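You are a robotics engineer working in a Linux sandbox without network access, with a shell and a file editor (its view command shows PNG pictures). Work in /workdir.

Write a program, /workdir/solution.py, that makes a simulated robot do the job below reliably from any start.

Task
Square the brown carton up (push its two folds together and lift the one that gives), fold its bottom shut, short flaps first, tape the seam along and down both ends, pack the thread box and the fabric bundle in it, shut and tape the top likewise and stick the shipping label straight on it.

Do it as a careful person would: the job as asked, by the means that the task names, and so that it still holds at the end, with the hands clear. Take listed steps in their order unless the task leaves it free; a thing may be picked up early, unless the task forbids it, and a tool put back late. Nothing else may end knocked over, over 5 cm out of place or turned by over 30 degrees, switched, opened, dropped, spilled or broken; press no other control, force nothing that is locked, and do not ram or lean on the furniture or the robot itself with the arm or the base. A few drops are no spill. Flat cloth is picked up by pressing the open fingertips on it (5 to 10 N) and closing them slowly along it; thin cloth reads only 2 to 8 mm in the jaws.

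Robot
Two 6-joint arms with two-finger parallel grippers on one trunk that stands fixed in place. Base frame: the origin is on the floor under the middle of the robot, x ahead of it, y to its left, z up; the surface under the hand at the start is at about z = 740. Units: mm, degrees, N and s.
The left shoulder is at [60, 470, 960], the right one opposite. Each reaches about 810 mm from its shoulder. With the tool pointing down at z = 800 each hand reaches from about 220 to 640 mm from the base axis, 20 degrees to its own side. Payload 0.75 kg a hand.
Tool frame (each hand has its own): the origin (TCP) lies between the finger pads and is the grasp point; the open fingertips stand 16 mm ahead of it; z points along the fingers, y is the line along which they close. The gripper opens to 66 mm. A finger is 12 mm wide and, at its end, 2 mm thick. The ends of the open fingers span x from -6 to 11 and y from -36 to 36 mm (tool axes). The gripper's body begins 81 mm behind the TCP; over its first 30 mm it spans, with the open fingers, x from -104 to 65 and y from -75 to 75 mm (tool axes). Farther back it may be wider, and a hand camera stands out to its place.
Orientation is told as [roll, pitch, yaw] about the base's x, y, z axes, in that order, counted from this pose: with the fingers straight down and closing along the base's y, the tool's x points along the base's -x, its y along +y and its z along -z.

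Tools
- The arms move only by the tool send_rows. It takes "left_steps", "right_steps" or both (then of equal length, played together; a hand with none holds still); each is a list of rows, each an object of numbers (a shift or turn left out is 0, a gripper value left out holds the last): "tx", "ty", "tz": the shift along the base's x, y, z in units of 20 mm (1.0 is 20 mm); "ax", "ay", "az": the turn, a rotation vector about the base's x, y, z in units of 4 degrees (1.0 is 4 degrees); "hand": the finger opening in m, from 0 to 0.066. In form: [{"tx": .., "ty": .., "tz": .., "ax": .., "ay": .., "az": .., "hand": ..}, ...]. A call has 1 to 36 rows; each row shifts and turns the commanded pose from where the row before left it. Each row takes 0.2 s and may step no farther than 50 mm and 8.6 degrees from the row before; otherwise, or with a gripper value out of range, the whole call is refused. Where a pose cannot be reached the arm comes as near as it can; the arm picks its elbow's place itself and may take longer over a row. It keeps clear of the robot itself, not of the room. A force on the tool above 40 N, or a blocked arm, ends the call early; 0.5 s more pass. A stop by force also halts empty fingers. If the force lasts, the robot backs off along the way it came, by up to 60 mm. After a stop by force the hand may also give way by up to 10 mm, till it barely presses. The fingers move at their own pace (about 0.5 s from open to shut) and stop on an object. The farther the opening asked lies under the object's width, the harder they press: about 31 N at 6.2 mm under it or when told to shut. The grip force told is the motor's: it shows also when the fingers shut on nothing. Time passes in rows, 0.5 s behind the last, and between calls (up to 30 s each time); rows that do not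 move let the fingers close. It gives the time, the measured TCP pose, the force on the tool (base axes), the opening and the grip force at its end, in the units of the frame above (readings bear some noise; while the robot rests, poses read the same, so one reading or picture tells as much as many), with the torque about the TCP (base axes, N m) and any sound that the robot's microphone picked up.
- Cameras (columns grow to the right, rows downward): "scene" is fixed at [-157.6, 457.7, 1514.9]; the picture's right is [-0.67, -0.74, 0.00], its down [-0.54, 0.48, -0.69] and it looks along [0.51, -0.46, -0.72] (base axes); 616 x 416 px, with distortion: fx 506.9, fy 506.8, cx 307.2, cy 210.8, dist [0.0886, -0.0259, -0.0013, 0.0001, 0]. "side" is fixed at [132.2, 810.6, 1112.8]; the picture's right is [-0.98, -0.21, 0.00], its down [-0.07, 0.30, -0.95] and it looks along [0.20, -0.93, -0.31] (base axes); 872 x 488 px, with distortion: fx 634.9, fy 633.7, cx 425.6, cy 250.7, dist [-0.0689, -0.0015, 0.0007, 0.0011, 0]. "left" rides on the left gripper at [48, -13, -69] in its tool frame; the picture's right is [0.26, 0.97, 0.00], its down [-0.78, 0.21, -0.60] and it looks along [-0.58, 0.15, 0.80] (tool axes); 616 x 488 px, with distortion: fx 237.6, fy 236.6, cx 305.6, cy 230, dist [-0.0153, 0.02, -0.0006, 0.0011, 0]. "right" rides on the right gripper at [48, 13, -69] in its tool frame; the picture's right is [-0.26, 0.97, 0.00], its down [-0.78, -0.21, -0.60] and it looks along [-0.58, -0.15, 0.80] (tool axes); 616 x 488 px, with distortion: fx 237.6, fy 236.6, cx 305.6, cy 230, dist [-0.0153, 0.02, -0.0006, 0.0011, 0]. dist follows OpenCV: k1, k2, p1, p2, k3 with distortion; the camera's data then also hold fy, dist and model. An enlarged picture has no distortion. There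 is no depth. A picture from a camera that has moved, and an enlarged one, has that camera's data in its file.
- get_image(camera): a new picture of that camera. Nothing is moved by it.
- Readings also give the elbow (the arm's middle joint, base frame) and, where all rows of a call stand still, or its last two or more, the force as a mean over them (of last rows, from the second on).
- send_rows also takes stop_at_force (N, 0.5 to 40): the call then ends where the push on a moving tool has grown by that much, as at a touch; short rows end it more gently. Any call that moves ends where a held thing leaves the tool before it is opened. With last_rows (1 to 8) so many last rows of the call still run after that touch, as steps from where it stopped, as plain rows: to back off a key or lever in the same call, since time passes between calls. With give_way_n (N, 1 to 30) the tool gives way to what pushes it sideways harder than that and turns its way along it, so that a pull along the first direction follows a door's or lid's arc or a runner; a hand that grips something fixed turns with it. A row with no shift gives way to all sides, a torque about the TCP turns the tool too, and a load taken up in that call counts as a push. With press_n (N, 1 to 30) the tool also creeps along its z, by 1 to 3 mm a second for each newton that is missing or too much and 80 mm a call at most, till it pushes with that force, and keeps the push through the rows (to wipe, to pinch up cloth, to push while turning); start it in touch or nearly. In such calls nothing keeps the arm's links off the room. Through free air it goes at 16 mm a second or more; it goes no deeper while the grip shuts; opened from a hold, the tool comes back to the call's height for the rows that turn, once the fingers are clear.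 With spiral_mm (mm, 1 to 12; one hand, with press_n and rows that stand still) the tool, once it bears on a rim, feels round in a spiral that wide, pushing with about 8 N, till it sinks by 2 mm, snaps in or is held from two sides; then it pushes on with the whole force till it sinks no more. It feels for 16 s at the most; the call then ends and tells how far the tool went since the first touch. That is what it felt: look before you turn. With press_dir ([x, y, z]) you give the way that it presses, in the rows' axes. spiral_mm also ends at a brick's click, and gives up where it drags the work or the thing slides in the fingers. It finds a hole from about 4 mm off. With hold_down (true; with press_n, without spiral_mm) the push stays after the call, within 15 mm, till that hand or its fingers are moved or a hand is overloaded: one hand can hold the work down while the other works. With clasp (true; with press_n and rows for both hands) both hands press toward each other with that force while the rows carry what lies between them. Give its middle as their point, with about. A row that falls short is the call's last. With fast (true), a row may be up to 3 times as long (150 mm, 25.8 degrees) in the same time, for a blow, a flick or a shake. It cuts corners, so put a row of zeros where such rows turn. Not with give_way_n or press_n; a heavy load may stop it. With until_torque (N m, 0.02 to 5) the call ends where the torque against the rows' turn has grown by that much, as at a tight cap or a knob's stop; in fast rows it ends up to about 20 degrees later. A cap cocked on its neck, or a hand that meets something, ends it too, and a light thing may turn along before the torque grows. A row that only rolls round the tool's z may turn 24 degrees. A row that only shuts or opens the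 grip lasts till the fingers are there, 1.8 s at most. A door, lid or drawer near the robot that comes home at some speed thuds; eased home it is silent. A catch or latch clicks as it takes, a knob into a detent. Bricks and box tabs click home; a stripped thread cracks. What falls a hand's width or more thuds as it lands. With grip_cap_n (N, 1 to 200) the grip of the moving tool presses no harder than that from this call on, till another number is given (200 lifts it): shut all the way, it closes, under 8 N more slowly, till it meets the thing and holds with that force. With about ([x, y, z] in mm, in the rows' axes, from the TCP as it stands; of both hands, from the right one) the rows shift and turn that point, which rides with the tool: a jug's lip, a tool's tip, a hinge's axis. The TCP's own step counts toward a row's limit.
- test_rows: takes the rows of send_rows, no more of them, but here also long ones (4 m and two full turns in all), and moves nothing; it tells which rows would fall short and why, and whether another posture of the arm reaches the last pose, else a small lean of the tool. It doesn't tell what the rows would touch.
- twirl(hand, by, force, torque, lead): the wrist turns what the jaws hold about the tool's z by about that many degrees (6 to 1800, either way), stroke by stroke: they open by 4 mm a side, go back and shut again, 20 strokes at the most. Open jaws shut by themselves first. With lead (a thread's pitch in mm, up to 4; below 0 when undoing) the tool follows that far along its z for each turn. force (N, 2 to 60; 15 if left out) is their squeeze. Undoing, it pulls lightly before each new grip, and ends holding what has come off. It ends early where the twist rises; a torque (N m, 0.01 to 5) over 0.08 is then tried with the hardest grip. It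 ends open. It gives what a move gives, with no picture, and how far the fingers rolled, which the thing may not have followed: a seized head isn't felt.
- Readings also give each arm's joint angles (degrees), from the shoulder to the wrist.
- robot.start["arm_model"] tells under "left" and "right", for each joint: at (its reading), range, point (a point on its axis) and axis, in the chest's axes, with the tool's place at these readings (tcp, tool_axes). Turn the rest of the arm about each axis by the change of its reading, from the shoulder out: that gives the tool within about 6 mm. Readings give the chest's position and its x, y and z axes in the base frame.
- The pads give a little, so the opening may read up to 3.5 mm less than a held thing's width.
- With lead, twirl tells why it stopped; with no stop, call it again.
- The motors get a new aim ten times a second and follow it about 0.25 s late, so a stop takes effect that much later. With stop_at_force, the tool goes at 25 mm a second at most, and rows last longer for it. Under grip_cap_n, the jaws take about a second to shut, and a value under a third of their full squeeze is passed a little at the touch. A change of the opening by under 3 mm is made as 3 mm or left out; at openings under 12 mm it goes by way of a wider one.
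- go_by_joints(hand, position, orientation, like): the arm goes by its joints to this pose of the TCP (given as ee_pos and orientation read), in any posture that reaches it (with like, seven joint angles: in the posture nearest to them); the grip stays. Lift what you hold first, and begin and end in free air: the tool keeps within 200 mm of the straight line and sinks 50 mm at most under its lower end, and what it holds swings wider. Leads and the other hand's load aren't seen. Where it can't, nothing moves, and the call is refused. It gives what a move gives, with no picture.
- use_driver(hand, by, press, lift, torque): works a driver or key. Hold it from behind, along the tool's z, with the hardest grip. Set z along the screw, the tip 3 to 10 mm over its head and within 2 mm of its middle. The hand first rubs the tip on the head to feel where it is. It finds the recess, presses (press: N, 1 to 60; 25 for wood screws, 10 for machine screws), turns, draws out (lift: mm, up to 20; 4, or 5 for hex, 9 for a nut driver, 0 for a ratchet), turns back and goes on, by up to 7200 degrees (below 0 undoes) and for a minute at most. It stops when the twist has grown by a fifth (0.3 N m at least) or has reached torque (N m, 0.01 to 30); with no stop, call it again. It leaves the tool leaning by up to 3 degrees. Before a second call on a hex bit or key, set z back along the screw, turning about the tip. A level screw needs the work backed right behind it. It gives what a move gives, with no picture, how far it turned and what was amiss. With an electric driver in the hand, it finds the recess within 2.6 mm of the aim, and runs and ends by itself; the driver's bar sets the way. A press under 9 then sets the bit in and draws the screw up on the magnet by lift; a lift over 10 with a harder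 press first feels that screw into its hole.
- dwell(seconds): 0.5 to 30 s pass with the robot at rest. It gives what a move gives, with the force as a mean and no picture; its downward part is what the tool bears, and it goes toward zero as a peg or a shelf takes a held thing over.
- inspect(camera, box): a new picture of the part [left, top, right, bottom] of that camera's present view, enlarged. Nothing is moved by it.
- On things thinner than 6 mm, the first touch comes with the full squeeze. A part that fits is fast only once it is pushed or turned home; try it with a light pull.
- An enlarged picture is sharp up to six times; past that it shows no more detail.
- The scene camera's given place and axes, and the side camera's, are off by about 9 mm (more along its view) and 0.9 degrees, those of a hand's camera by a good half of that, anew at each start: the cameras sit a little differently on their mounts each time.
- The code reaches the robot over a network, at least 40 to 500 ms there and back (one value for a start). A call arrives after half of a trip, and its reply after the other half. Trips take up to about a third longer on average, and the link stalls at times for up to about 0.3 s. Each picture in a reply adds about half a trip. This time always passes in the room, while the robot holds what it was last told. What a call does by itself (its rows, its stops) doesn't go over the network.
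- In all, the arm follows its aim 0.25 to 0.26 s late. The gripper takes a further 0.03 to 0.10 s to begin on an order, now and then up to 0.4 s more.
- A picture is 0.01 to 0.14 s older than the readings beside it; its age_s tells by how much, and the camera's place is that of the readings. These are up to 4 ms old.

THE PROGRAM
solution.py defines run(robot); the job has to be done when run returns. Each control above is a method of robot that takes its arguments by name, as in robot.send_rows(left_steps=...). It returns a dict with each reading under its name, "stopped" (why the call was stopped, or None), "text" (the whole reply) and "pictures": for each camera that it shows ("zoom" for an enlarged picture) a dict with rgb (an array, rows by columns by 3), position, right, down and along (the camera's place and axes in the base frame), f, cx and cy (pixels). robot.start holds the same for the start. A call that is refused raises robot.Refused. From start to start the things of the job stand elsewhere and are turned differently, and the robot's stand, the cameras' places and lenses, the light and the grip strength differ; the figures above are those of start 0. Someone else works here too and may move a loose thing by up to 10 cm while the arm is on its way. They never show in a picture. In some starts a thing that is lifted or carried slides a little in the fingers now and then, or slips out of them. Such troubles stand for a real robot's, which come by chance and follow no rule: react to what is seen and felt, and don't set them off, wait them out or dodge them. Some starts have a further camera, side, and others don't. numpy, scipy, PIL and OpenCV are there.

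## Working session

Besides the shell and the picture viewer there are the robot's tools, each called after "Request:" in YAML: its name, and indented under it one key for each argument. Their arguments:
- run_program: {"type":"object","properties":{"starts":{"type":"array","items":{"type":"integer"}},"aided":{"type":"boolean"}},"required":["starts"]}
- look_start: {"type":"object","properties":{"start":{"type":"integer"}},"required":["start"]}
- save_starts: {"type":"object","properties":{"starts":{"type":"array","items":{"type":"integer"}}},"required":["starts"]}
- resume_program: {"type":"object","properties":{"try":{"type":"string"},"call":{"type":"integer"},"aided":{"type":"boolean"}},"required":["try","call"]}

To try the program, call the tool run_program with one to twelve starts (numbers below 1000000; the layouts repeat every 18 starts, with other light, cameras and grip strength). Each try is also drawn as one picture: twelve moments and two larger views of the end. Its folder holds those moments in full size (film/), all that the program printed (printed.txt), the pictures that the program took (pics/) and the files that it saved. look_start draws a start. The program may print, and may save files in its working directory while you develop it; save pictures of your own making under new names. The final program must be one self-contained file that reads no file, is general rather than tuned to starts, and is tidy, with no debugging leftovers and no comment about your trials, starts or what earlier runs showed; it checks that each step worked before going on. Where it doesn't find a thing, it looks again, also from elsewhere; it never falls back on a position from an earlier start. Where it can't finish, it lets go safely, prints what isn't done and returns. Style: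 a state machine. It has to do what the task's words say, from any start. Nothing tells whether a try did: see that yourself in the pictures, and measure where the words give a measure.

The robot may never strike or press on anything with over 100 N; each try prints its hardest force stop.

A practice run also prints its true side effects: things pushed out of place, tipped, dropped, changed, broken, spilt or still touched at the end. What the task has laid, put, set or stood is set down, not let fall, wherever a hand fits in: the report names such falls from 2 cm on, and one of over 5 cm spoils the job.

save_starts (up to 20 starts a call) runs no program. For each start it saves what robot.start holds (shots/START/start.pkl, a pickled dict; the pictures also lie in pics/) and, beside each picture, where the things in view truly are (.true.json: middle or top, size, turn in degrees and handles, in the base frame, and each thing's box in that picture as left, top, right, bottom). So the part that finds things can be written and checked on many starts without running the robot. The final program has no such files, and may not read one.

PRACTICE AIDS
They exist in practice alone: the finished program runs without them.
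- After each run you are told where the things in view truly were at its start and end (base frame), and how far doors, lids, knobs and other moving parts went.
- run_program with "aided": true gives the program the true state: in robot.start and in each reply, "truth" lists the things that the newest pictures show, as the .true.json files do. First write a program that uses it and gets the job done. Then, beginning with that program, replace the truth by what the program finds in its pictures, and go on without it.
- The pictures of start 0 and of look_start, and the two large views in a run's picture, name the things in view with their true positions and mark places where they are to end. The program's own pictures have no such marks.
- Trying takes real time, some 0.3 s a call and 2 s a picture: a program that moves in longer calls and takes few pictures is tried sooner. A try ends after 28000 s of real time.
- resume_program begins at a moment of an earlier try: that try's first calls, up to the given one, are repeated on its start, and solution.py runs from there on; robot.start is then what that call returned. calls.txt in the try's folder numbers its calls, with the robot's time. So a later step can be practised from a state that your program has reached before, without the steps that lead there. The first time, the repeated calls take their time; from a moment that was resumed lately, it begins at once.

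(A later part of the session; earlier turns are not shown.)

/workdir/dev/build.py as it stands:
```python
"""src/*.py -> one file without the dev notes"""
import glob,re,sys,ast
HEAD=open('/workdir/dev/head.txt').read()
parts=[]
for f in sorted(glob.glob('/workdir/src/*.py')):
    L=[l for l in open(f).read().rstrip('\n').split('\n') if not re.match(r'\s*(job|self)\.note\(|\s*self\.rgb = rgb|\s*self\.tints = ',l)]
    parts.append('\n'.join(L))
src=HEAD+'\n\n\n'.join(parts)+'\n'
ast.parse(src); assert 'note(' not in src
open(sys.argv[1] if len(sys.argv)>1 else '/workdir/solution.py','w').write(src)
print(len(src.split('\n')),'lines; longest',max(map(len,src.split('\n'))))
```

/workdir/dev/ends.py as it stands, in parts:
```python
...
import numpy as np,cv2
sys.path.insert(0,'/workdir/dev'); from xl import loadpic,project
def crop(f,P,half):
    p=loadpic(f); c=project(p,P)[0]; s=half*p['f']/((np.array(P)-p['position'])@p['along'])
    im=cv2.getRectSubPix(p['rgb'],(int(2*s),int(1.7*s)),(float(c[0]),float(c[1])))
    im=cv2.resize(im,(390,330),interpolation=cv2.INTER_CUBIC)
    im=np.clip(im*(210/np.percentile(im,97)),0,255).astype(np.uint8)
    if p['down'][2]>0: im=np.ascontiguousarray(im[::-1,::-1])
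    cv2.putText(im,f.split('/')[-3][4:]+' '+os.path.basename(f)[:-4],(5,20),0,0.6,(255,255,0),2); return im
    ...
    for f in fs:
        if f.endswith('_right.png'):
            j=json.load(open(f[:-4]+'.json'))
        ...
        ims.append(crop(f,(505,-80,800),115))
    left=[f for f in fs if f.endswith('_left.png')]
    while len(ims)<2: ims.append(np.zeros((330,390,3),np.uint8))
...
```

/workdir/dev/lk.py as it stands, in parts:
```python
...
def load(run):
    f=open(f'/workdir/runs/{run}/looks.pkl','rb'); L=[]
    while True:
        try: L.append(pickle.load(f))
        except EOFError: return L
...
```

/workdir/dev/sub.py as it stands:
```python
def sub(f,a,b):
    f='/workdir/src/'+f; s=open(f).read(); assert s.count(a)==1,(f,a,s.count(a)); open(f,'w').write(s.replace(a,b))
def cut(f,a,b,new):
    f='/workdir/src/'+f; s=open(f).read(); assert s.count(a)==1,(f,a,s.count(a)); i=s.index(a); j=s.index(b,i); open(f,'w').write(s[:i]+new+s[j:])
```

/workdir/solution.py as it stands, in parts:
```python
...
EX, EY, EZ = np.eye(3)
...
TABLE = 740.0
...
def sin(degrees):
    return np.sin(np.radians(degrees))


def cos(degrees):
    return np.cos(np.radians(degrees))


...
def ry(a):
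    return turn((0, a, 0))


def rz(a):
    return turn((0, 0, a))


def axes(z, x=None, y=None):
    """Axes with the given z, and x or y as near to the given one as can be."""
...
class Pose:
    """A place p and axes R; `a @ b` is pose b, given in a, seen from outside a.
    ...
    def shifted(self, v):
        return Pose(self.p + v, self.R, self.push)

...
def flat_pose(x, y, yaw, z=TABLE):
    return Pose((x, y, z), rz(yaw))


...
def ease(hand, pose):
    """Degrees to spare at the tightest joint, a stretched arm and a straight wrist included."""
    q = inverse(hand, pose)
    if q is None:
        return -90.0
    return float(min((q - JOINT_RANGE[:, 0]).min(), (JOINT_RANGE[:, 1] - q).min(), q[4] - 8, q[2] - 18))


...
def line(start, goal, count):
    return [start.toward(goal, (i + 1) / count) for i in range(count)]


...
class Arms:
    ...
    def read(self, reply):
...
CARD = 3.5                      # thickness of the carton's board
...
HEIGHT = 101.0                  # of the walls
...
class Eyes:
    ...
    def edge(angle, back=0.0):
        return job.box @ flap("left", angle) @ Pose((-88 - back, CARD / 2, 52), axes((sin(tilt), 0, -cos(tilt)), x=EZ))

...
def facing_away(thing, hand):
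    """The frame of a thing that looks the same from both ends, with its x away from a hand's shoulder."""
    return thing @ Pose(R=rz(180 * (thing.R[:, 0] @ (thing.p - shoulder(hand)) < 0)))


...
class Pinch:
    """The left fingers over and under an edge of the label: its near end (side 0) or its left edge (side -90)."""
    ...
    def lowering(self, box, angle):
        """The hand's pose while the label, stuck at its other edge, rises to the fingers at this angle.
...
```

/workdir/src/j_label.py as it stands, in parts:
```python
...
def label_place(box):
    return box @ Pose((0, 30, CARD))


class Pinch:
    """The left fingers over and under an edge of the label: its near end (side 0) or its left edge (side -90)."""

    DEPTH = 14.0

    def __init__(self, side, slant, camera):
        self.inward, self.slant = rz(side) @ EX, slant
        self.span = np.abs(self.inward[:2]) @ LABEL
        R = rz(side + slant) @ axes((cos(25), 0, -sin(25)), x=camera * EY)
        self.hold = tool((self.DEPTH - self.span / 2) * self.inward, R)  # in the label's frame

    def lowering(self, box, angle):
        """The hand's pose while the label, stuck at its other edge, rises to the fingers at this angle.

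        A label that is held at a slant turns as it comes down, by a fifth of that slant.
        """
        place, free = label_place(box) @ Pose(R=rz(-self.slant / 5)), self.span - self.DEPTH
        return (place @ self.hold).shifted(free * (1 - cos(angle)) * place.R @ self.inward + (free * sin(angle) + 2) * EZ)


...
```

View /tmp/a.png

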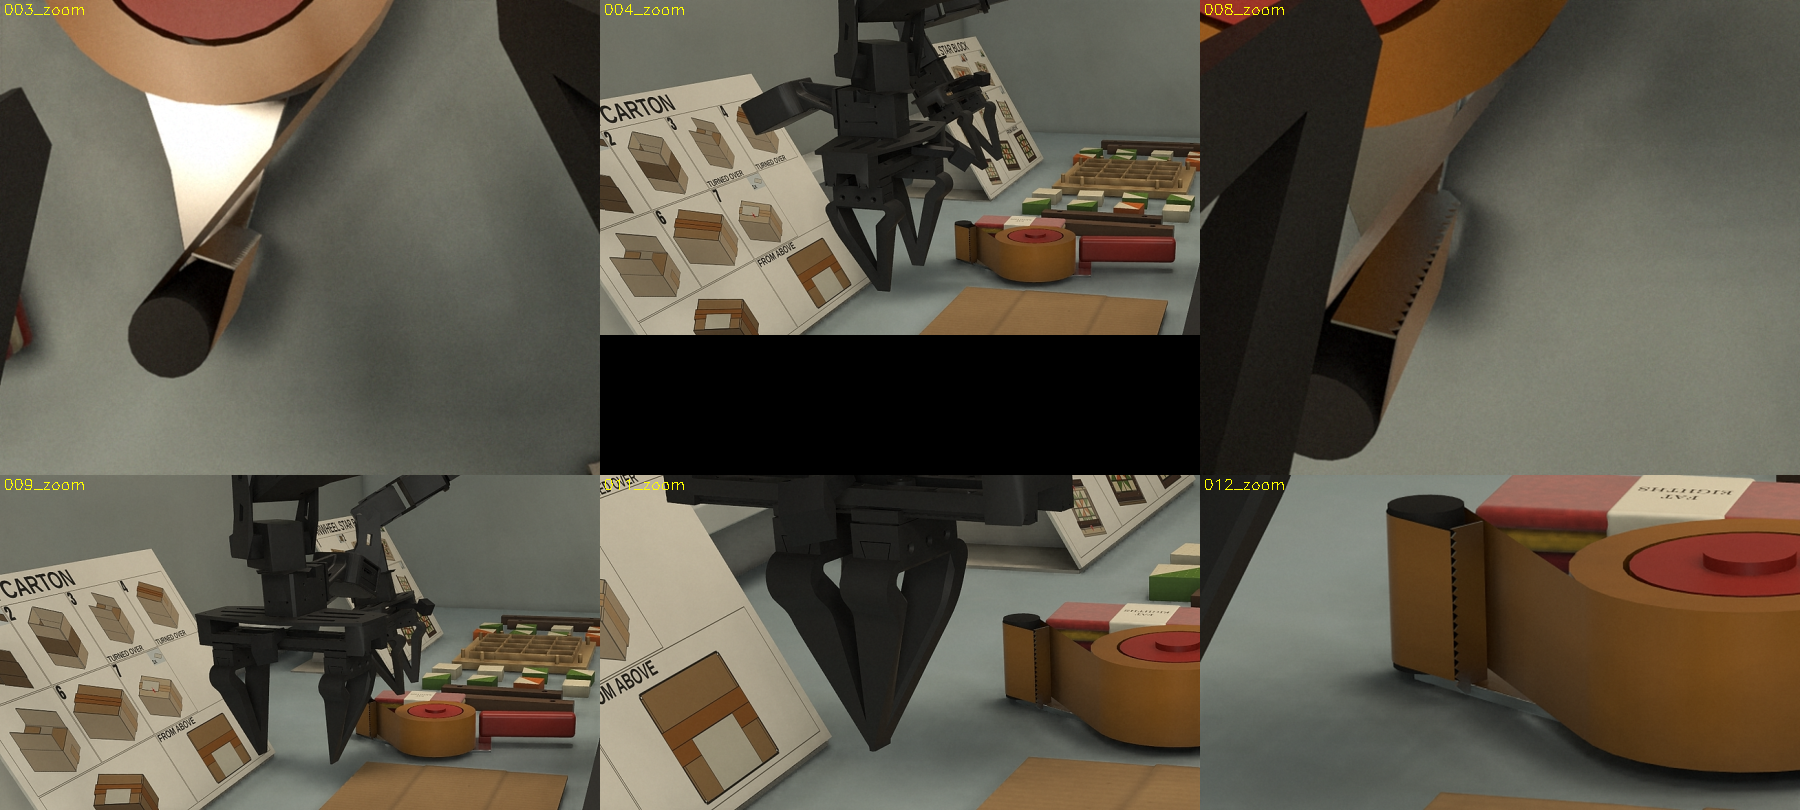

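Request:
run_program:
  starts: [200,201,216,217,218,219]

```text
start 200: the program ran to its end; ended at 1118 s after 499 calls; force stops 0; side effects: none; picture: runs/098_start200/film.png
truly, at the start (base frame, mm): brown carton middle [448.0, 53.0, 742.0], turned -91.0 degrees; thread box middle [337.0, 265.0, 762.0], turned -45.0 degrees; brown carton inside top [404.0, 53.0, 818.0], turned -91.0 degrees; fabric bundle middle [489.0, -447.0, 759.0], turned 2.0 degrees; shipping label middle [485.0, 263.0, 815.0], turned -56.0 degrees; label feeder middle [507.0, 278.0, 777.0], turned -56.0 degrees; brown carton back bottom flap middle [358.0, -96.0, 751.0], turned to 0.0 degrees (shut 90.0, open 0.0); brown carton right bottom flap middle [362.0, -126.0, 744.0], turned to -0.0 degrees (shut 90.0, open 0.0); brown carton back wall middle [447.0, -97.0, 751.0], turned to 178.0 degrees (shut 90.0, open 0.0); brown carton right wall middle [447.0, -127.0, 744.0], turned to 2.0 degrees (shut 90.0, open 0.0); brown carton left wall middle [449.0, 83.0, 748.0], turned to 2.0 degrees (shut 90.0, open 0.0); brown carton left top flap middle [534.0, 82.0, 748.0], turned to 0.0 degrees (shut 90.0, open 0.0); brown carton left bottom flap middle [364.0, 84.0, 748.0], turned to 0.0 degrees (shut 90.0, open 0.0); brown carton front bottom flap middle [360.0, 54.0, 742.0], turned to 0.0 degrees (shut 90.0, open 0.0); brown carton front top flap middle [537.0, 52.0, 742.0], turned to 0.0 degrees (shut 90.0, open 0.0); brown carton back top flap middle [536.0, -98.0, 751.0], turned to 0.0 degrees (shut 90.0, open 0.0)
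truly, at the end (base frame, mm): brown carton middle [406.0, -105.0, 792.0], turned 167.0 degrees; thread box middle [413.0, -74.0, 769.0], turned -13.0 degrees; brown carton inside top [424.0, -30.0, 748.0], turned 167.0 degrees; fabric bundle middle [429.0, 12.0, 766.0], turned -15.0 degrees; shipping label middle [443.0, -11.0, 845.0], turned -105.0 degrees; brown carton right top flap middle [359.0, -16.0, 839.0], turned to 90.0 degrees (shut 90.0, open 0.0); brown carton front top flap middle [415.0, -68.0, 843.0], turned to 90.1 degrees (shut 90.0, open 0.0); brown carton back top flap middle [437.0, 7.0, 843.0], turned to 90.3 degrees (shut 90.0, open 0.0); brown carton right wall middle [322.0, -5.0, 792.0], turned to 91.6 degrees (shut 90.0, open 0.0); brown carton left top flap middle [493.0, -45.0, 839.0], turned to 90.0 degrees (shut 90.0, open 0.0); brown carton back wall middle [446.0, 44.0, 792.0], turned to 88.4 degrees (shut 90.0, open 0.0); brown carton right bottom flap middle [359.0, -16.0, 745.0], turned to 89.7 degrees (shut 90.0, open 0.0); brown carton front bottom flap middle [415.0, -68.0, 742.0], turned to 90.0 degrees (shut 90.0, open 0.0); brown carton left wall middle [530.0, -55.0, 792.0], turned to 91.6 degrees (shut 90.0, open 0.0); brown carton back bottom flap middle [437.0, 7.0, 742.0], turned to 90.0 degrees (shut 90.0, open 0.0); brown carton left bottom flap middle [493.0, -45.0, 745.0], turned to 89.7 degrees (shut 90.0, open 0.0)
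truly, parts that move: brown carton back bottom flap turns from 90 (shut) to 0 (open) degrees: 0 at the start, -47.3 to 90.4 on the way, 90 at the end; brown carton right bottom flap turns from 90 (shut) to 0 (open) degrees: -0 at the start, -17.2 to 136.6 on the way, 89.7 at the end; brown carton back wall turns from 90 (shut) to 0 (open) degrees: 178 at the start, 45 to 178 on the way, 88.4 at the end; brown carton right wall turns from 90 (shut) to 0 (open) degrees: 2 at the start, 2 to 135 on the way, 91.6 at the end; brown carton left wall turns from 90 (shut) to 0 (open) degrees: 2 at the start, 2 to 135 on the way, 91.6 at the end; brown carton left top flap turns from 90 (shut) to 0 (open) degrees: 0 at the start, 0 to 119.3 on the way, 90 at the end; brown carton left bottom flap turns from 90 (shut) to 0 (open) degrees: 0 at the start, -18.1 to 132.9 on the way, 89.7 at the end; brown carton front bottom flap turns from 90 (shut) to 0 (open) degrees: 0 at the start, -71.5 to 90.3 on the way, 90 at the end
take_gun: a thing slipped out of the fingers
Done.

start 201: the program ran to its end; ended at 884 s after 452 calls; force stops 0; side effects: none; picture: runs/098_start201/film.png
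truly, at the start (base frame, mm): brown carton middle [362.0, -12.0, 742.0], turned -86.0 degrees; thread box middle [416.0, 289.0, 762.0], turned -97.0 degrees; brown carton inside top [318.0, -15.0, 818.0], turned -86.0 degrees; fabric bundle middle [650.0, -484.0, 759.0], turned 5.0 degrees; shipping label middle [605.0, 284.0, 815.0], turned -114.0 degrees; brown carton back wall middle [372.0, -162.0, 751.0], turned to 178.0 degrees (shut 90.0, open 0.0); brown carton back top flap middle [460.0, -156.0, 751.0], turned to 0.0 degrees (shut 90.0, open 0.0); brown carton right wall middle [373.0, -192.0, 744.0], turned to 2.0 degrees (shut 90.0, open 0.0); brown carton right top flap middle [458.0, -186.0, 744.0], turned to -0.0 degrees (shut 90.0, open 0.0); brown carton back bottom flap middle [283.0, -167.0, 751.0], turned to 0.0 degrees (shut 90.0, open 0.0); brown carton right bottom flap middle [289.0, -197.0, 744.0], turned to -0.0 degrees (shut 90.0, open 0.0); brown carton front top flap middle [451.0, -6.0, 742.0], turned to 0.0 degrees (shut 90.0, open 0.0); brown carton left wall middle [360.0, 18.0, 748.0], turned to 2.0 degrees (shut 90.0, open 0.0); brown carton left top flap middle [445.0, 23.0, 748.0], turned to 0.0 degrees (shut 90.0, open 0.0); brown carton left bottom flap middle [275.0, 13.0, 748.0], turned to 0.0 degrees (shut 90.0, open 0.0); brown carton front bottom flap middle [273.0, -18.0, 742.0], turned to 0.0 degrees (shut 90.0, open 0.0)
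truly, at the end (base frame, mm): brown carton middle [429.0, -110.0, 792.0], turned 170.0 degrees; thread box middle [432.0, -78.0, 769.0], turned -8.0 degrees; brown carton inside top [443.0, -34.0, 748.0], turned 170.0 degrees; fabric bundle middle [448.0, 9.0, 766.0], turned -10.0 degrees; shipping label middle [456.0, -10.0, 845.0], turned -105.0 degrees; brown carton right top flap middle [377.0, -23.0, 839.0], turned to 90.0 degrees (shut 90.0, open 0.0); brown carton front top flap middle [436.0, -72.0, 843.0], turned to 90.2 degrees (shut 90.0, open 0.0); brown carton back top flap middle [454.0, 3.0, 843.0], turned to 90.3 degrees (shut 90.0, open 0.0); brown carton right wall middle [340.0, -15.0, 792.0], turned to 91.7 degrees (shut 90.0, open 0.0); brown carton left top flap middle [513.0, -45.0, 839.0], turned to 90.0 degrees (shut 90.0, open 0.0); brown carton back wall middle [461.0, 41.0, 792.0], turned to 88.3 degrees (shut 90.0, open 0.0); brown carton right bottom flap middle [377.0, -23.0, 745.0], turned to 89.7 degrees (shut 90.0, open 0.0); brown carton front bottom flap middle [436.0, -72.0, 742.0], turned to 90.0 degrees (shut 90.0, open 0.0); brown carton back bottom flap middle [454.0, 3.0, 742.0], turned to 90.0 degrees (shut 90.0, open 0.0); brown carton left wall middle [550.0, -53.0, 792.0], turned to 91.7 degrees (shut 90.0, open 0.0)
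truly, parts that move: brown carton back wall turns from 90 (shut) to 0 (open) degrees: 178 at the start, 45 to 178 on the way, 88.3 at the end; brown carton back top flap turns from 90 (shut) to 0 (open) degrees: 0 at the start, -48.8 to 90.3 on the way, 90.3 at the end; brown carton right wall turns from 90 (shut) to 0 (open) degrees: 2 at the start, 2 to 135 on the way, 91.7 at the end; brown carton right top flap turns from 90 (shut) to 0 (open) degrees: -0 at the start, -0 to 122.5 on the way, 90 at the end; brown carton back bottom flap turns from 90 (shut) to 0 (open) degrees: 0 at the start, -50.2 to 90.3 on the way, 90 at the end; brown carton right bottom flap turns from 90 (shut) to 0 (open) degrees: -0 at the start, -18.9 to 133.3 on the way, 89.7 at the end; brown carton front top flap turns from 90 (shut) to 0 (open) degrees: 0 at the start, -70.2 to 90.3 on the way, 90.2 at the end; brown carton left wall turns from 90 (shut) to 0 (open) degrees: 2 at the start, 2 to 135 on the way, 91.7 at the end
Done.

start 216: the program ran to its end; ended at 943 s after 449 calls; force stops 0; side effects: none; picture: runs/098_start216/film.png
truly, at the start (base frame, mm): brown carton middle [345.0, 10.0, 742.0], turned -90.0 degrees; thread box middle [261.0, 295.0, 762.0], turned -78.0 degrees; brown carton inside top [300.0, 10.0, 818.0], turned -90.0 degrees; fabric bundle middle [465.0, -490.0, 759.0], turned 2.0 degrees; shipping label middle [485.0, 275.0, 815.0], turned -90.0 degrees; brown carton back bottom flap middle [256.0, -140.0, 751.0], turned to 0.0 degrees (shut 90.0, open 0.0); brown carton left wall middle [345.0, 40.0, 748.0], turned to 2.0 degrees (shut 90.0, open 0.0); brown carton back wall middle [345.0, -140.0, 751.0],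 turned to 178.0 degrees (shut 90.0, open 0.0); brown carton left bottom flap middle [260.0, 40.0, 748.0], turned to 0.0 degrees (shut 90.0, open 0.0); brown carton right bottom flap middle [260.0, -170.0, 744.0], turned to -0.0 degrees (shut 90.0, open 0.0); brown carton front bottom flap middle [256.0, 10.0, 742.0], turned to 0.0 degrees (shut 90.0, open 0.0); brown carton right wall middle [345.0, -170.0, 744.0], turned to 2.0 degrees (shut 90.0, open 0.0); brown carton left top flap middle [430.0, 40.0, 748.0], turned to 0.0 degrees (shut 90.0, open 0.0); brown carton back top flap middle [434.0, -140.0, 751.0], turned to 0.0 degrees (shut 90.0, open 0.0); brown carton front top flap middle [434.0, 10.0, 742.0], turned to 0.0 degrees (shut 90.0, open 0.0); brown carton right top flap middle [430.0, -170.0, 744.0], turned to -0.0 degrees (shut 90.0, open 0.0)
truly, at the end (base frame, mm): brown carton middle [411.0, -112.0, 792.0], turned 165.0 degrees; thread box middle [420.0, -81.0, 769.0], turned -13.0 degrees; brown carton inside top [432.0, -38.0, 748.0], turned 165.0 degrees; fabric bundle middle [442.0, 3.0, 766.0], turned -17.0 degrees; shipping label middle [444.0, -15.0, 845.0], turned -105.0 degrees; brown carton right top flap middle [368.0, -22.0, 839.0], turned to 90.0 degrees (shut 90.0, open 0.0); brown carton front top flap middle [422.0, -76.0, 843.0], turned to 90.1 degrees (shut 90.0, open 0.0); brown carton back top flap middle [447.0, -2.0, 843.0], turned to 90.3 degrees (shut 90.0, open 0.0); brown carton right wall middle [331.0, -10.0, 792.0], turned to 91.7 degrees (shut 90.0, open 0.0); brown carton left top flap middle [501.0, -56.0, 839.0], turned to 90.0 degrees (shut 90.0, open 0.0); brown carton back wall middle [457.0, 34.0, 792.0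], turned to 88.3 degrees (shut 90.0, open 0.0); brown carton front bottom flap middle [422.0, -76.0, 742.0], turned to 90.0 degrees (shut 90.0, open 0.0); brown carton left wall middle [537.0, -67.0, 792.0], turned to 91.7 degrees (shut 90.0, open 0.0); brown carton back bottom flap middle [447.0, -2.0, 742.0], turned to 90.0 degrees (shut 90.0, open 0.0); red tape gun middle [372.0, -367.0, 769.0], turned 5.0 degrees; brown carton left bottom flap middle [501.0, -56.0, 745.0], turned to 89.7 degrees (shut 90.0, open 0.0)
truly, parts that move: brown carton back bottom flap turns from 90 (shut) to 0 (open) degrees: 0 at the start, -49.4 to 90.3 on the way, 90 at the end; brown carton left wall turns from 90 (shut) to 0 (open) degrees: 2 at the start, 2 to 135 on the way, 91.7 at the end; brown carton back wall turns from 90 (shut) to 0 (open) degrees: 178 at the start, 45 to 178 on the way, 88.3 at the end; brown carton left bottom flap turns from 90 (shut) to 0 (open) degrees: 0 at the start, -18.8 to 132.7 on the way, 89.7 at the end; brown carton right bottom flap turns from 90 (shut) to 0 (open) degrees: -0 at the start, -18.9 to 134 on the way, 89.7 at the end; brown carton front bottom flap turns from 90 (shut) to 0 (open) degrees: 0 at the start, -71.3 to 90.3 on the way, 90 at the end; brown carton right wall turns from 90 (shut) to 0 (open) degrees: 2 at the start, 2 to 135 on the way, 91.7 at the end; brown carton left top flap turns from 90 (shut) to 0 (open) degrees: 0 at the start, 0 to 121.6 on the way, 90 at the end
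Done.

start 217: the program ran to its end; ended at 918 s after 458 calls; force stops 0; side effects: none; picture: runs/098_start217/film.png
truly, at the start (base frame, mm): brown carton middle [485.0, -9.0, 742.0], turned -106.0 degrees; thread box middle [454.0, 324.0, 762.0], turned 162.0 degrees; brown carton inside top [442.0, 4.0, 818.0], turned -106.0 degrees; fabric bundle middle [552.0, -442.0, 759.0], turned -10.0 degrees; shipping label middle [647.0, 343.0, 815.0], turned -94.0 degrees; brown carton back bottom flap middle [357.0, -127.0, 751.0], turned to 0.0 degrees (shut 90.0, open 0.0); brown carton right bottom flap middle [353.0, -157.0, 744.0], turned to -0.0 degrees (shut 90.0, open 0.0); brown carton back wall middle [443.0, -153.0, 751.0], turned to 178.0 degrees (shut 90.0, open 0.0); brown carton left bottom flap middle [412.0, 44.0, 748.0], turned to 0.0 degrees (shut 90.0, open 0.0); brown carton front bottom flap middle [400.0, 16.0, 742.0], turned to 0.0 degrees (shut 90.0, open 0.0); brown carton back top flap middle [528.0, -178.0, 751.0], turned to 0.0 degrees (shut 90.0, open 0.0); brown carton left wall middle [494.0, 20.0, 748.0], turned to 2.0 degrees (shut 90.0, open 0.0); brown carton front top flap middle [570.0, -34.0, 742.0], turned to 0.0 degrees (shut 90.0, open 0.0); brown carton left top flap middle [575.0, -4.0, 748.0], turned to 0.0 degrees (shut 90.0, open 0.0); red tape gun middle [596.0, -310.0, 769.0], turned 0.0 degrees
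truly, at the end (base frame, mm): brown carton middle [438.0, -101.0, 792.0], turned 170.0 degrees; thread box middle [442.0, -70.0, 769.0], turned 172.0 degrees; brown carton inside top [451.0, -25.0, 748.0], turned 170.0 degrees; fabric bundle middle [453.0, 18.0, 766.0], turned -10.0 degrees; shipping label middle [464.0, 5.0, 845.0], turned -101.0 degrees; brown carton right top flap middle [386.0, -15.0, 839.0], turned to 90.0 degrees (shut 90.0, open 0.0); brown carton front top flap middle [445.0, -63.0, 843.0], turned to 90.2 degrees (shut 90.0, open 0.0); brown carton back top flap middle [462.0, 12.0, 843.0], turned to 90.3 degrees (shut 90.0, open 0.0); brown carton right wall middle [348.0, -7.0, 792.0], turned to 91.7 degrees (shut 90.0, open 0.0); brown carton left top flap middle [521.0, -36.0, 839.0], turned to 90.0 degrees (shut 90.0, open 0.0); brown carton back wall middle [469.0, 50.0, 792.0], turned to 88.3 degrees (shut 90.0, open 0.0); brown carton right bottom flap middle [386.0, -15.0, 745.0], turned to 89.7 degrees (shut 90.0, open 0.0); brown carton front bottom flap middle [445.0, -63.0, 742.0], turned to 90.0 degrees (shut 90.0, open 0.0); brown carton back bottom flap middle [462.0, 12.0, 742.0], turned to 90.0 degrees (shut 90.0, open 0.0); brown carton left wall middle [559.0, -43.0, 792.0], turned to 91.7 degrees (shut 90.0, open 0.0)
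truly, parts that move: brown carton back bottom flap turns from 90 (shut) to 0 (open) degrees: 0 at the start, -48.2 to 90.4 on the way, 90 at the end; brown carton right bottom flap turns from 90 (shut) to 0 (open) degrees: -0 at the start, -17.7 to 136.1 on the way, 89.7 at the end; brown carton back wall turns from 90 (shut) to 0 (open) degrees: 178 at the start, 45 to 178 on the way, 88.3 at the end; brown carton left bottom flap turns from 90 (shut) to 0 (open) degrees: 0 at the start, -17.4 to 132.1 on the way, 89.7 at the end; brown carton front bottom flap turns from 90 (shut) to 0 (open) degrees: 0 at the start, -70.7 to 90.3 on the way, 90 at the end; brown carton back top flap turns from 90 (shut) to 0 (open) degrees: 0 at the start, -47.2 to 90.3 on the way, 90.3 at the end; brown carton left wall turns from 90 (shut) to 0 (open) degrees: 2 at the start, 2 to 135 on the way, 91.7 at the end; brown carton front top flap turns from 90 (shut) to 0 (open) degrees: 0 at the start, -70.8 to 90.3 on the way, 90.2 at the end
Done.

start 218: the program ran to its end; ended at 1088 s after 460 calls; force stops 0; side effects: none; picture: runs/098_start218/film.png
truly, at the start (base frame, mm): brown carton middle [448.0, 53.0, 742.0], turned -91.0 degrees; thread box middle [337.0, 265.0, 762.0], turned -45.0 degrees; brown carton inside top [404.0, 53.0, 818.0], turned -91.0 degrees; fabric bundle middle [489.0, -447.0, 759.0], turned 2.0 degrees; shipping label middle [485.0, 263.0, 815.0], turned -56.0 degrees; brown carton left bottom flap middle [364.0, 84.0, 748.0], turned to 0.0 degrees (shut 90.0, open 0.0); label feeder middle [507.0, 278.0, 777.0], turned -56.0 degrees; brown carton left wall middle [449.0, 83.0, 748.0], turned to 2.0 degrees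 (shut 90.0, open 0.0); brown carton front bottom flap middle [360.0, 54.0, 742.0], turned to 0.0 degrees (shut 90.0, open 0.0); brown carton left top flap middle [534.0, 82.0, 748.0], turned to 0.0 degrees (shut 90.0, open 0.0); brown carton back bottom flap middle [358.0, -96.0, 751.0], turned to 0.0 degrees (shut 90.0, open 0.0); brown carton right bottom flap middle [362.0, -126.0, 744.0], turned to -0.0 degrees (shut 90.0, open 0.0); brown carton front top flap middle [537.0, 52.0, 742.0], turned to 0.0 degrees (shut 90.0, open 0.0); brown carton back wall middle [447.0, -97.0, 751.0], turned to 178.0 degrees (shut 90.0, open 0.0); brown carton right wall middle [447.0, -127.0, 744.0], turned to 2.0 degrees (shut 90.0, open 0.0); brown carton back top flap middle [536.0, -98.0, 751.0], turned to 0.0 degrees (shut 90.0, open 0.0)
truly, at the end (base frame, mm): brown carton middle [411.0, -113.0, 792.0], turned 165.0 degrees; thread box middle [410.0, -82.0, 769.0], turned -13.0 degrees; brown carton inside top [430.0, -39.0, 748.0], turned 165.0 degrees; fabric bundle middle [437.0, 3.0, 766.0], turned -15.0 degrees; shipping label middle [447.0, -24.0, 845.0], turned -108.0 degrees; brown carton right top flap middle [365.0, -23.0, 839.0], turned to 90.0 degrees (shut 90.0, open 0.0); brown carton front top flap middle [420.0, -76.0, 843.0], turned to 90.2 degrees (shut 90.0, open 0.0); brown carton back top flap middle [444.0, -3.0, 843.0], turned to 90.3 degrees (shut 90.0, open 0.0); brown carton right wall middle [329.0, -12.0, 792.0], turned to 91.7 degrees (shut 90.0, open 0.0); brown carton left top flap middle [499.0, -56.0, 839.0], turned to 90.0 degrees (shut 90.0, open 0.0); brown carton back wall middle [454.0, 34.0, 792.0], turned to 88.3 degrees (shut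 90.0, open 0.0); brown carton right bottom flap middle [365.0, -23.0, 745.0], turned to 89.7 degrees (shut 90.0, open 0.0); brown carton front bottom flap middle [420.0, -76.0, 742.0], turned to 90.0 degrees (shut 90.0, open 0.0); brown carton left wall middle [536.0, -66.0, 792.0], turned to 91.7 degrees (shut 90.0, open 0.0); brown carton back bottom flap middle [444.0, -3.0, 742.0], turned to 90.0 degrees (shut 90.0, open 0.0)
truly, parts that move: brown carton left bottom flap turns from 90 (shut) to 0 (open) degrees: 0 at the start, -18.5 to 133.3 on the way, 89.7 at the end; brown carton left wall turns from 90 (shut) to 0 (open) degrees: 2 at the start, 2 to 135 on the way, 91.7 at the end; brown carton front bottom flap turns from 90 (shut) to 0 (open) degrees: 0 at the start, -71.2 to 90.3 on the way, 90 at the end; brown carton left top flap turns from 90 (shut) to 0 (open) degrees: 0 at the start, 0 to 118.5 on the way, 90 at the end; brown carton back bottom flap turns from 90 (shut) to 0 (open) degrees: 0 at the start, -48.9 to 90.3 on the way, 90 at the end; brown carton right bottom flap turns from 90 (shut) to 0 (open) degrees: -0 at the start, -16.4 to 139.6 on the way, 89.7 at the end; brown carton front top flap turns from 90 (shut) to 0 (open) degrees: 0 at the start, -67.8 to 90.3 on the way, 90.2 at the end; brown carton back wall turns from 90 (shut) to 0 (open) degrees: 178 at the start, 45 to 178 on the way, 88.3 at the end
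pack: the thread box is no longer where it was
Done.

start 219: the program ran to its end; ended at 1033 s after 569 calls; force stops 0; side effects: none; picture: runs/098_start219/film.png
truly, at the start (base frame, mm): brown carton middle [362.0, -12.0, 742.0], turned -86.0 degrees; thread box middle [416.0, 289.0, 762.0], turned -97.0 degrees; brown carton inside top [318.0, -15.0, 818.0], turned -86.0 degrees; fabric bundle middle [650.0, -484.0, 759.0], turned 5.0 degrees; shipping label middle [605.0, 284.0, 815.0], turned -114.0 degrees; brown carton back wall middle [372.0, -162.0, 751.0], turned to 178.0 degrees (shut 90.0, open 0.0); brown carton back bottom flap middle [283.0, -167.0, 751.0], turned to 0.0 degrees (shut 90.0, open 0.0); brown carton right wall middle [373.0, -192.0, 744.0], turned to 2.0 degrees (shut 90.0, open 0.0); brown carton right bottom flap middle [289.0, -197.0, 744.0], turned to -0.0 degrees (shut 90.0, open 0.0); brown carton back top flap middle [460.0, -156.0, 751.0], turned to 0.0 degrees (shut 90.0, open 0.0); brown carton front bottom flap middle [273.0, -18.0, 742.0], turned to 0.0 degrees (shut 90.0, open 0.0); brown carton left wall middle [360.0, 18.0, 748.0], turned to 2.0 degrees (shut 90.0, open 0.0); brown carton left bottom flap middle [275.0, 13.0, 748.0], turned to 0.0 degrees (shut 90.0, open 0.0); brown carton right top flap middle [458.0, -186.0, 744.0], turned to -0.0 degrees (shut 90.0, open 0.0); brown carton front top flap middle [451.0, -6.0, 742.0], turned to 0.0 degrees (shut 90.0, open 0.0); brown carton left top flap middle [445.0, 23.0, 748.0], turned to 0.0 degrees (shut 90.0, open 0.0)
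truly, at the end (base frame, mm): brown carton middle [424.0, -109.0, 792.0], turned 168.0 degrees; thread box middle [429.0, -79.0, 769.0], turned -11.0 degrees; brown carton inside top [439.0, -33.0, 748.0], turned 168.0 degrees; fabric bundle middle [444.0, 9.0, 766.0], turned -11.0 degrees; shipping label middle [450.0, -12.0, 845.0], turned -105.0 degrees; brown carton right top flap middle [374.0, -21.0, 839.0], turned to 90.0 degrees (shut 90.0, open 0.0); brown carton front top flap middle [432.0, -71.0, 843.0], turned to 90.2 degrees (shut 90.0, open 0.0); brown carton back top flap middle [452.0, 4.0, 843.0], turned to 90.3 degrees (shut 90.0, open 0.0); brown carton right wall middle [337.0, -12.0, 792.0], turned to 91.7 degrees (shut 90.0, open 0.0); brown carton left top flap middle [509.0, -46.0, 839.0], turned to 90.0 degrees (shut 90.0, open 0.0); brown carton back wall middle [459.0, 41.0, 792.0], turned to 88.3 degrees (shut 90.0, open 0.0); brown carton front bottom flap middle [432.0, -71.0, 742.0], turned to 90.0 degrees (shut 90.0, open 0.0); brown carton back bottom flap middle [452.0, 4.0, 742.0], turned to 90.0 degrees (shut 90.0, open 0.0); brown carton left wall middle [546.0, -55.0, 792.0], turned to 91.7 degrees (shut 90.0, open 0.0)
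truly, parts that move: brown carton back wall turns from 90 (shut) to 0 (open) degrees: 178 at the start, 45 to 178 on the way, 88.3 at the end; brown carton back bottom flap turns from 90 (shut) to 0 (open) degrees: 0 at the start, -48.9 to 90.3 on the way, 90 at the end; brown carton right wall turns from 90 (shut) to 0 (open) degrees: 2 at the start, 2 to 135 on the way, 91.7 at the end; brown carton right bottom flap turns from 90 (shut) to 0 (open) degrees: -0 at the start, -17.5 to 133.9 on the way, 89.7 at the end; brown carton back top flap turns from 90 (shut) to 0 (open) degrees: 0 at the start, -48.1 to 90.3 on the way, 90.3 at the end; brown carton front bottom flap turns from 90 (shut) to 0 (open) degrees: 0 at the start, -71.4 to 90.3 on the way, 90 at the end; brown carton left wall turns from 90 (shut) to 0 (open) degrees: 2 at the start, 2 to 135 on the way, 91.7 at the end; brown carton left bottom flap turns from 90 (shut) to 0 (open) degrees: 0 at the start, -18.5 to 130.2 on the way, 89.7 at the end
tape_near_half: the tape did not stick to the near end
Done.
```

```bash
cd /workdir; python3 dev/ends.py '098_*'
```

```text
(no output)
```

View /tmp/a.png

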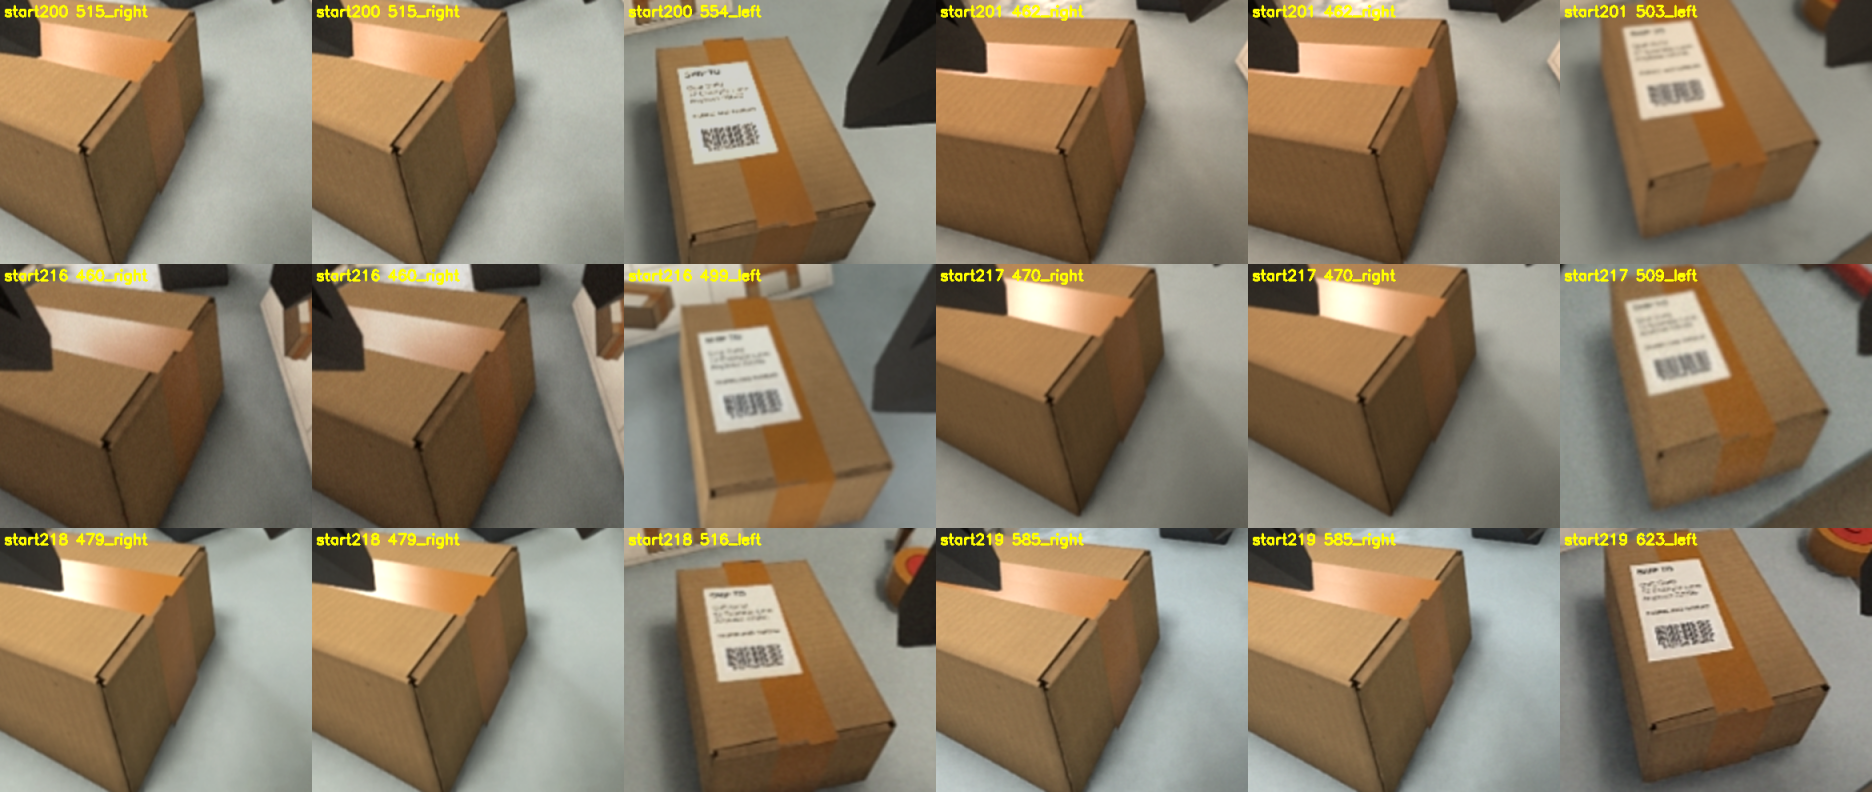

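```bash
cd /workdir
cat > /tmp/sl.py <<'EOF'
import glob,json
exec(open('/workdir/solution.py').read())
box=flat_pose(425,-42,-17,TABLE+CARD+HEIGHT)
seen=set()
for d in sorted(glob.glob('/workdir/shots/*'),key=lambda d:int(d.split('/')[-1])):
    n=int(d.split('/')[-1])
    if n%18 in seen: continue
    T=[t for f in glob.glob(d+'/pics/*.true.json') for t in json.load(open(f)) if t['name']=='shipping label']
    if not T: continue
    seen.add(n%18); t=T[0]; label=facing_away(flat_pose(*t['centre'][:2],t['yaw']+90,815),'left')
    def grip(p,along=0,up=0): return (label@p.hold).shifted(label.R@(along,0,up))
    def es(p):
        poses=[grip(p,-45,70),grip(p),grip(p,-100,31),p.lowering(box,5)]+line(grip(p,-100,140),p.lowering(box,42).shifted(30*EZ),12)
        e=[ease('left',q) for q in poses]; return min(e),int(np.argmin(e))
    R={(s,c):es(Pinch(0,s,c)) for s in range(-30,31,10) for c in (1,-1)}
    best=max(R,key=lambda k:min(25,R[k][0])-abs(k[0])/3)
    print(n%18,t['centre'][:2],t['yaw'],'best',best,'ease %.0f'%R[best][0],'| slant0:',[(round(R[0,c][0]),R[0,c][1]) for c in (1,-1)])
EOF
python3 /tmp/sl.py; grep -h "^  label \[" runs/08[248]*/log.txt | cut -c1-30 | paste -sd' ' | cut -c1-900
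```

```text
  label [ 4.8 27.4  0.8]#549 |   label [ 4.2 26.8  0.7]#562 |   label [ 4.9 25.5  3. ]#568 |   label [ 4.4 24.8  2.7]#582 |   label [ 8.3 26.9  3.8]#581 |   label [ 8.5 24.1 -1. ]#506 |   label [ 6.6 24.2 -0.5]#518 |   label [ 4.7 32.9  0.7]#470 |   label [ 3.8 33.1  1.4]#482 |   label [ 1.4 25.5  0.6]#503 |   label [ 1.  25.7  0.8]#515 |   label [ 8.6 24.7  0.2]#430 |   label [ 8.  25.5  0.5]#440 |   label [-0.3 27.5  0.5]#530 |   label [-0.6 27.1  0.7]#543 |   label [ 2.5 27.8  0.5]#459 |   label [ 2.6 27.8  0.5]#471 |   label [ 2.1 26.7 -0.3]#543 |   label [ 2.5 26.  -0.3]#553 |   label [ 2.4 26.2  0.8]#468 |   label [ 2.4 26.1  0.7]#480 |   label [ 4.3 28.   0.9]#481 |   label [ 3.3 28.6  1.4]#492 |   label [13.1 24.2 -0.8]#440 |   label [12.5 24.5 -0.3]#450 |   label [ 2.5 25.5 -0.5]#543 |   label [ 2.9 25.9 -0.3]#554 |Traceback (most recent call last):
  File "/tmp/sl.py", line 8, in <module>
    T=[t for f in glob.glob(d+'/pics/*.true.json') for t in json.load(open(f)) if t['name']=='shipping label']
                                                                                  ~^^^^^^^^
TypeError: string indices must be integers, not 'str'
```

```bash
cd /workdir && python3 -c "
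import json;d=json.load(open('shots/0/pics/000_scene.true.json'));print(list(d))" && sed -i "s/for t in json.load(open(f)) if/for t in json.load(open(f))['things'] if/" /tmp/sl.py && python3 /tmp/sl.py
```

```text
['time_s', 'things']
0 [485.0, 275.0] -90.0 best (0, 1) ease 28 | slant0: [(28, 2), (15, 15)]
1 [647.0, 343.0] -94.0 best (10, 1) ease 29 | slant0: [(15, 1), (15, 15)]
2 [485.0, 263.0] -56.0 best (0, 1) ease 30 | slant0: [(30, 1), (15, 15)]
3 [605.0, 284.0] -114.0 best (20, 1) ease 24 | slant0: [(3, 5), (3, 5)]
4 [614.0, 278.0] -100.0 best (10, 1) ease 30 | slant0: [(17, 1), (15, 15)]
5 [677.0, 245.0] -60.0 best (-10, 1) ease 18 | slant0: [(13, 1), (13, 4)]
6 [690.0, 297.0] -93.0 best (10, 1) ease 27 | slant0: [(21, 4), (15, 15)]
7 [639.0, 310.0] -102.0 best (10, 1) ease 23 | slant0: [(4, 1), (4, 1)]
8 [585.0, 275.0] -90.0 best (0, 1) ease 33 | slant0: [(33, 3), (15, 15)]
9 [485.0, 275.0] -90.0 best (0, 1) ease 28 | slant0: [(28, 2), (15, 15)]
10 [585.0, 275.0] -90.0 best (0, 1) ease 33 | slant0: [(33, 3), (15, 15)]
11 [485.0, 275.0] -90.0 best (0, 1) ease 28 | slant0: [(28, 2), (15, 15)]
12 [485.0, 275.0] -90.0 best (0, 1) ease 28 | slant0: [(28, 2), (15, 15)]
13 [684.0, 237.0] -88.0 best (0, 1) ease 25 | slant0: [(25, 1), (15, 15)]
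14 [662.0, 246.0] -72.0 best (0, 1) ease 22 | slant0: [(22, 1), (15, 15)]
15 [607.0, 291.0] -71.0 best (0, 1) ease 30 | slant0: [(30, 1), (15, 15)]
16 [535.0, 275.0] -90.0 best (0, 1) ease 33 | slant0: [(33, 3), (15, 15)]
17 [585.0, 275.0] -90.0 best (0, 1) ease 33 | slant0: [(33, 3), (15, 15)]
```

```bash
cd /workdir && python3 - <<'EOF'
import sys; sys.path.insert(0,'/workdir/dev')
from sub import sub
sub('j_label.py','''    """The left fingers over and under an edge of the label: its near end (side 0) or its left edge (side -90)."""
''','''    """The left fingers over and under an edge of the label: its near end (side 0) or its left edge (side -90).

    The hand may stand at a slant to that edge. It is turned about the line of closing for that, so the edge stays level.
    """
''')
sub('j_label.py',"R = rz(side + slant) @ axes((cos(25), 0, -sin(25)), x=camera * EY)","R = rz(side) @ axes((cos(25), 0, -sin(25)), x=camera * EY) @ ry(camera * slant)")
sub('j_label.py','''rises to the fingers at this angle.

        A label that is held at a slant turns as it comes down, by a fifth of that slant.
        """
        place, free = label_place(box) @ Pose(R=rz(-self.slant / 5)), self.span - self.DEPTH
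''','''rises to the fingers at this angle."""
        place, free = label_place(box), self.span - self.DEPTH
''')
EOF
python3 dev/build.py /tmp/new.py; sed -i 's#/workdir/solution.py#/tmp/new.py#' /tmp/sl.py; python3 /tmp/sl.py | cut -c1-60 | head -8
python3 - <<'EOF'
import sys,glob,os,json,numpy as np,cv2
sys.path.insert(0,'/workdir/dev')
src=open('/workdir/dev/ends.py').read(); exec(src[:src.index('rows=[]')])
ims=[]
for d in ('098_start219','093_start206','090_start200'):
    fs=sorted(glob.glob(f'/workdir/runs/{d}/pics/*.png'),key=lambda f:int(os.path.basename(f).split('_')[0]))
    n=[int(os.path.basename(f).split('_')[0]) for f in fs]
    for i,f in enumerate(fs[:-1]):
        # carton looks that follow a long stretch without pictures (the gun laid back)
        if f.endswith('_left.png') and fs[i+1].endswith('_right.png') and n[i+1]==n[i]+1 and fs[i-1].endswith('_right.png') and n[i]-n[i-1]>15 and n[i]>200 and fs[i-2].endswith('_left.png') and n[i-1]-n[i-2]>8:
            ims.append(crop(f,(390,-40,830 if n[i]>400 else 880),150))
ims+=[0*ims[0]]*(-len(ims)%5)
cv2.imwrite('/tmp/a.png',np.vstack([np.hstack(ims[i:i+5]) for i in range(0,len(ims),5)])[:,:,::-1])
EOF
```

```text
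2071 lines; longest 125
0 [485.0, 275.0] -90.0 best (0, 1) ease 28 | slant0: [(28, 2
1 [647.0, 343.0] -94.0 best (10, 1) ease 28 | slant0: [(15, 
2 [485.0, 263.0] -56.0 best (0, 1) ease 30 | slant0: [(30, 1
3 [605.0, 284.0] -114.0 best (20, 1) ease 22 | slant0: [(3, 
4 [614.0, 278.0] -100.0 best (10, 1) ease 28 | slant0: [(17,
5 [677.0, 245.0] -60.0 best (-10, 1) ease 18 | slant0: [(13,
6 [690.0, 297.0] -93.0 best (10, 1) ease 27 | slant0: [(21, 
7 [639.0, 310.0] -102.0 best (10, 1) ease 25 | slant0: [(4, 
```

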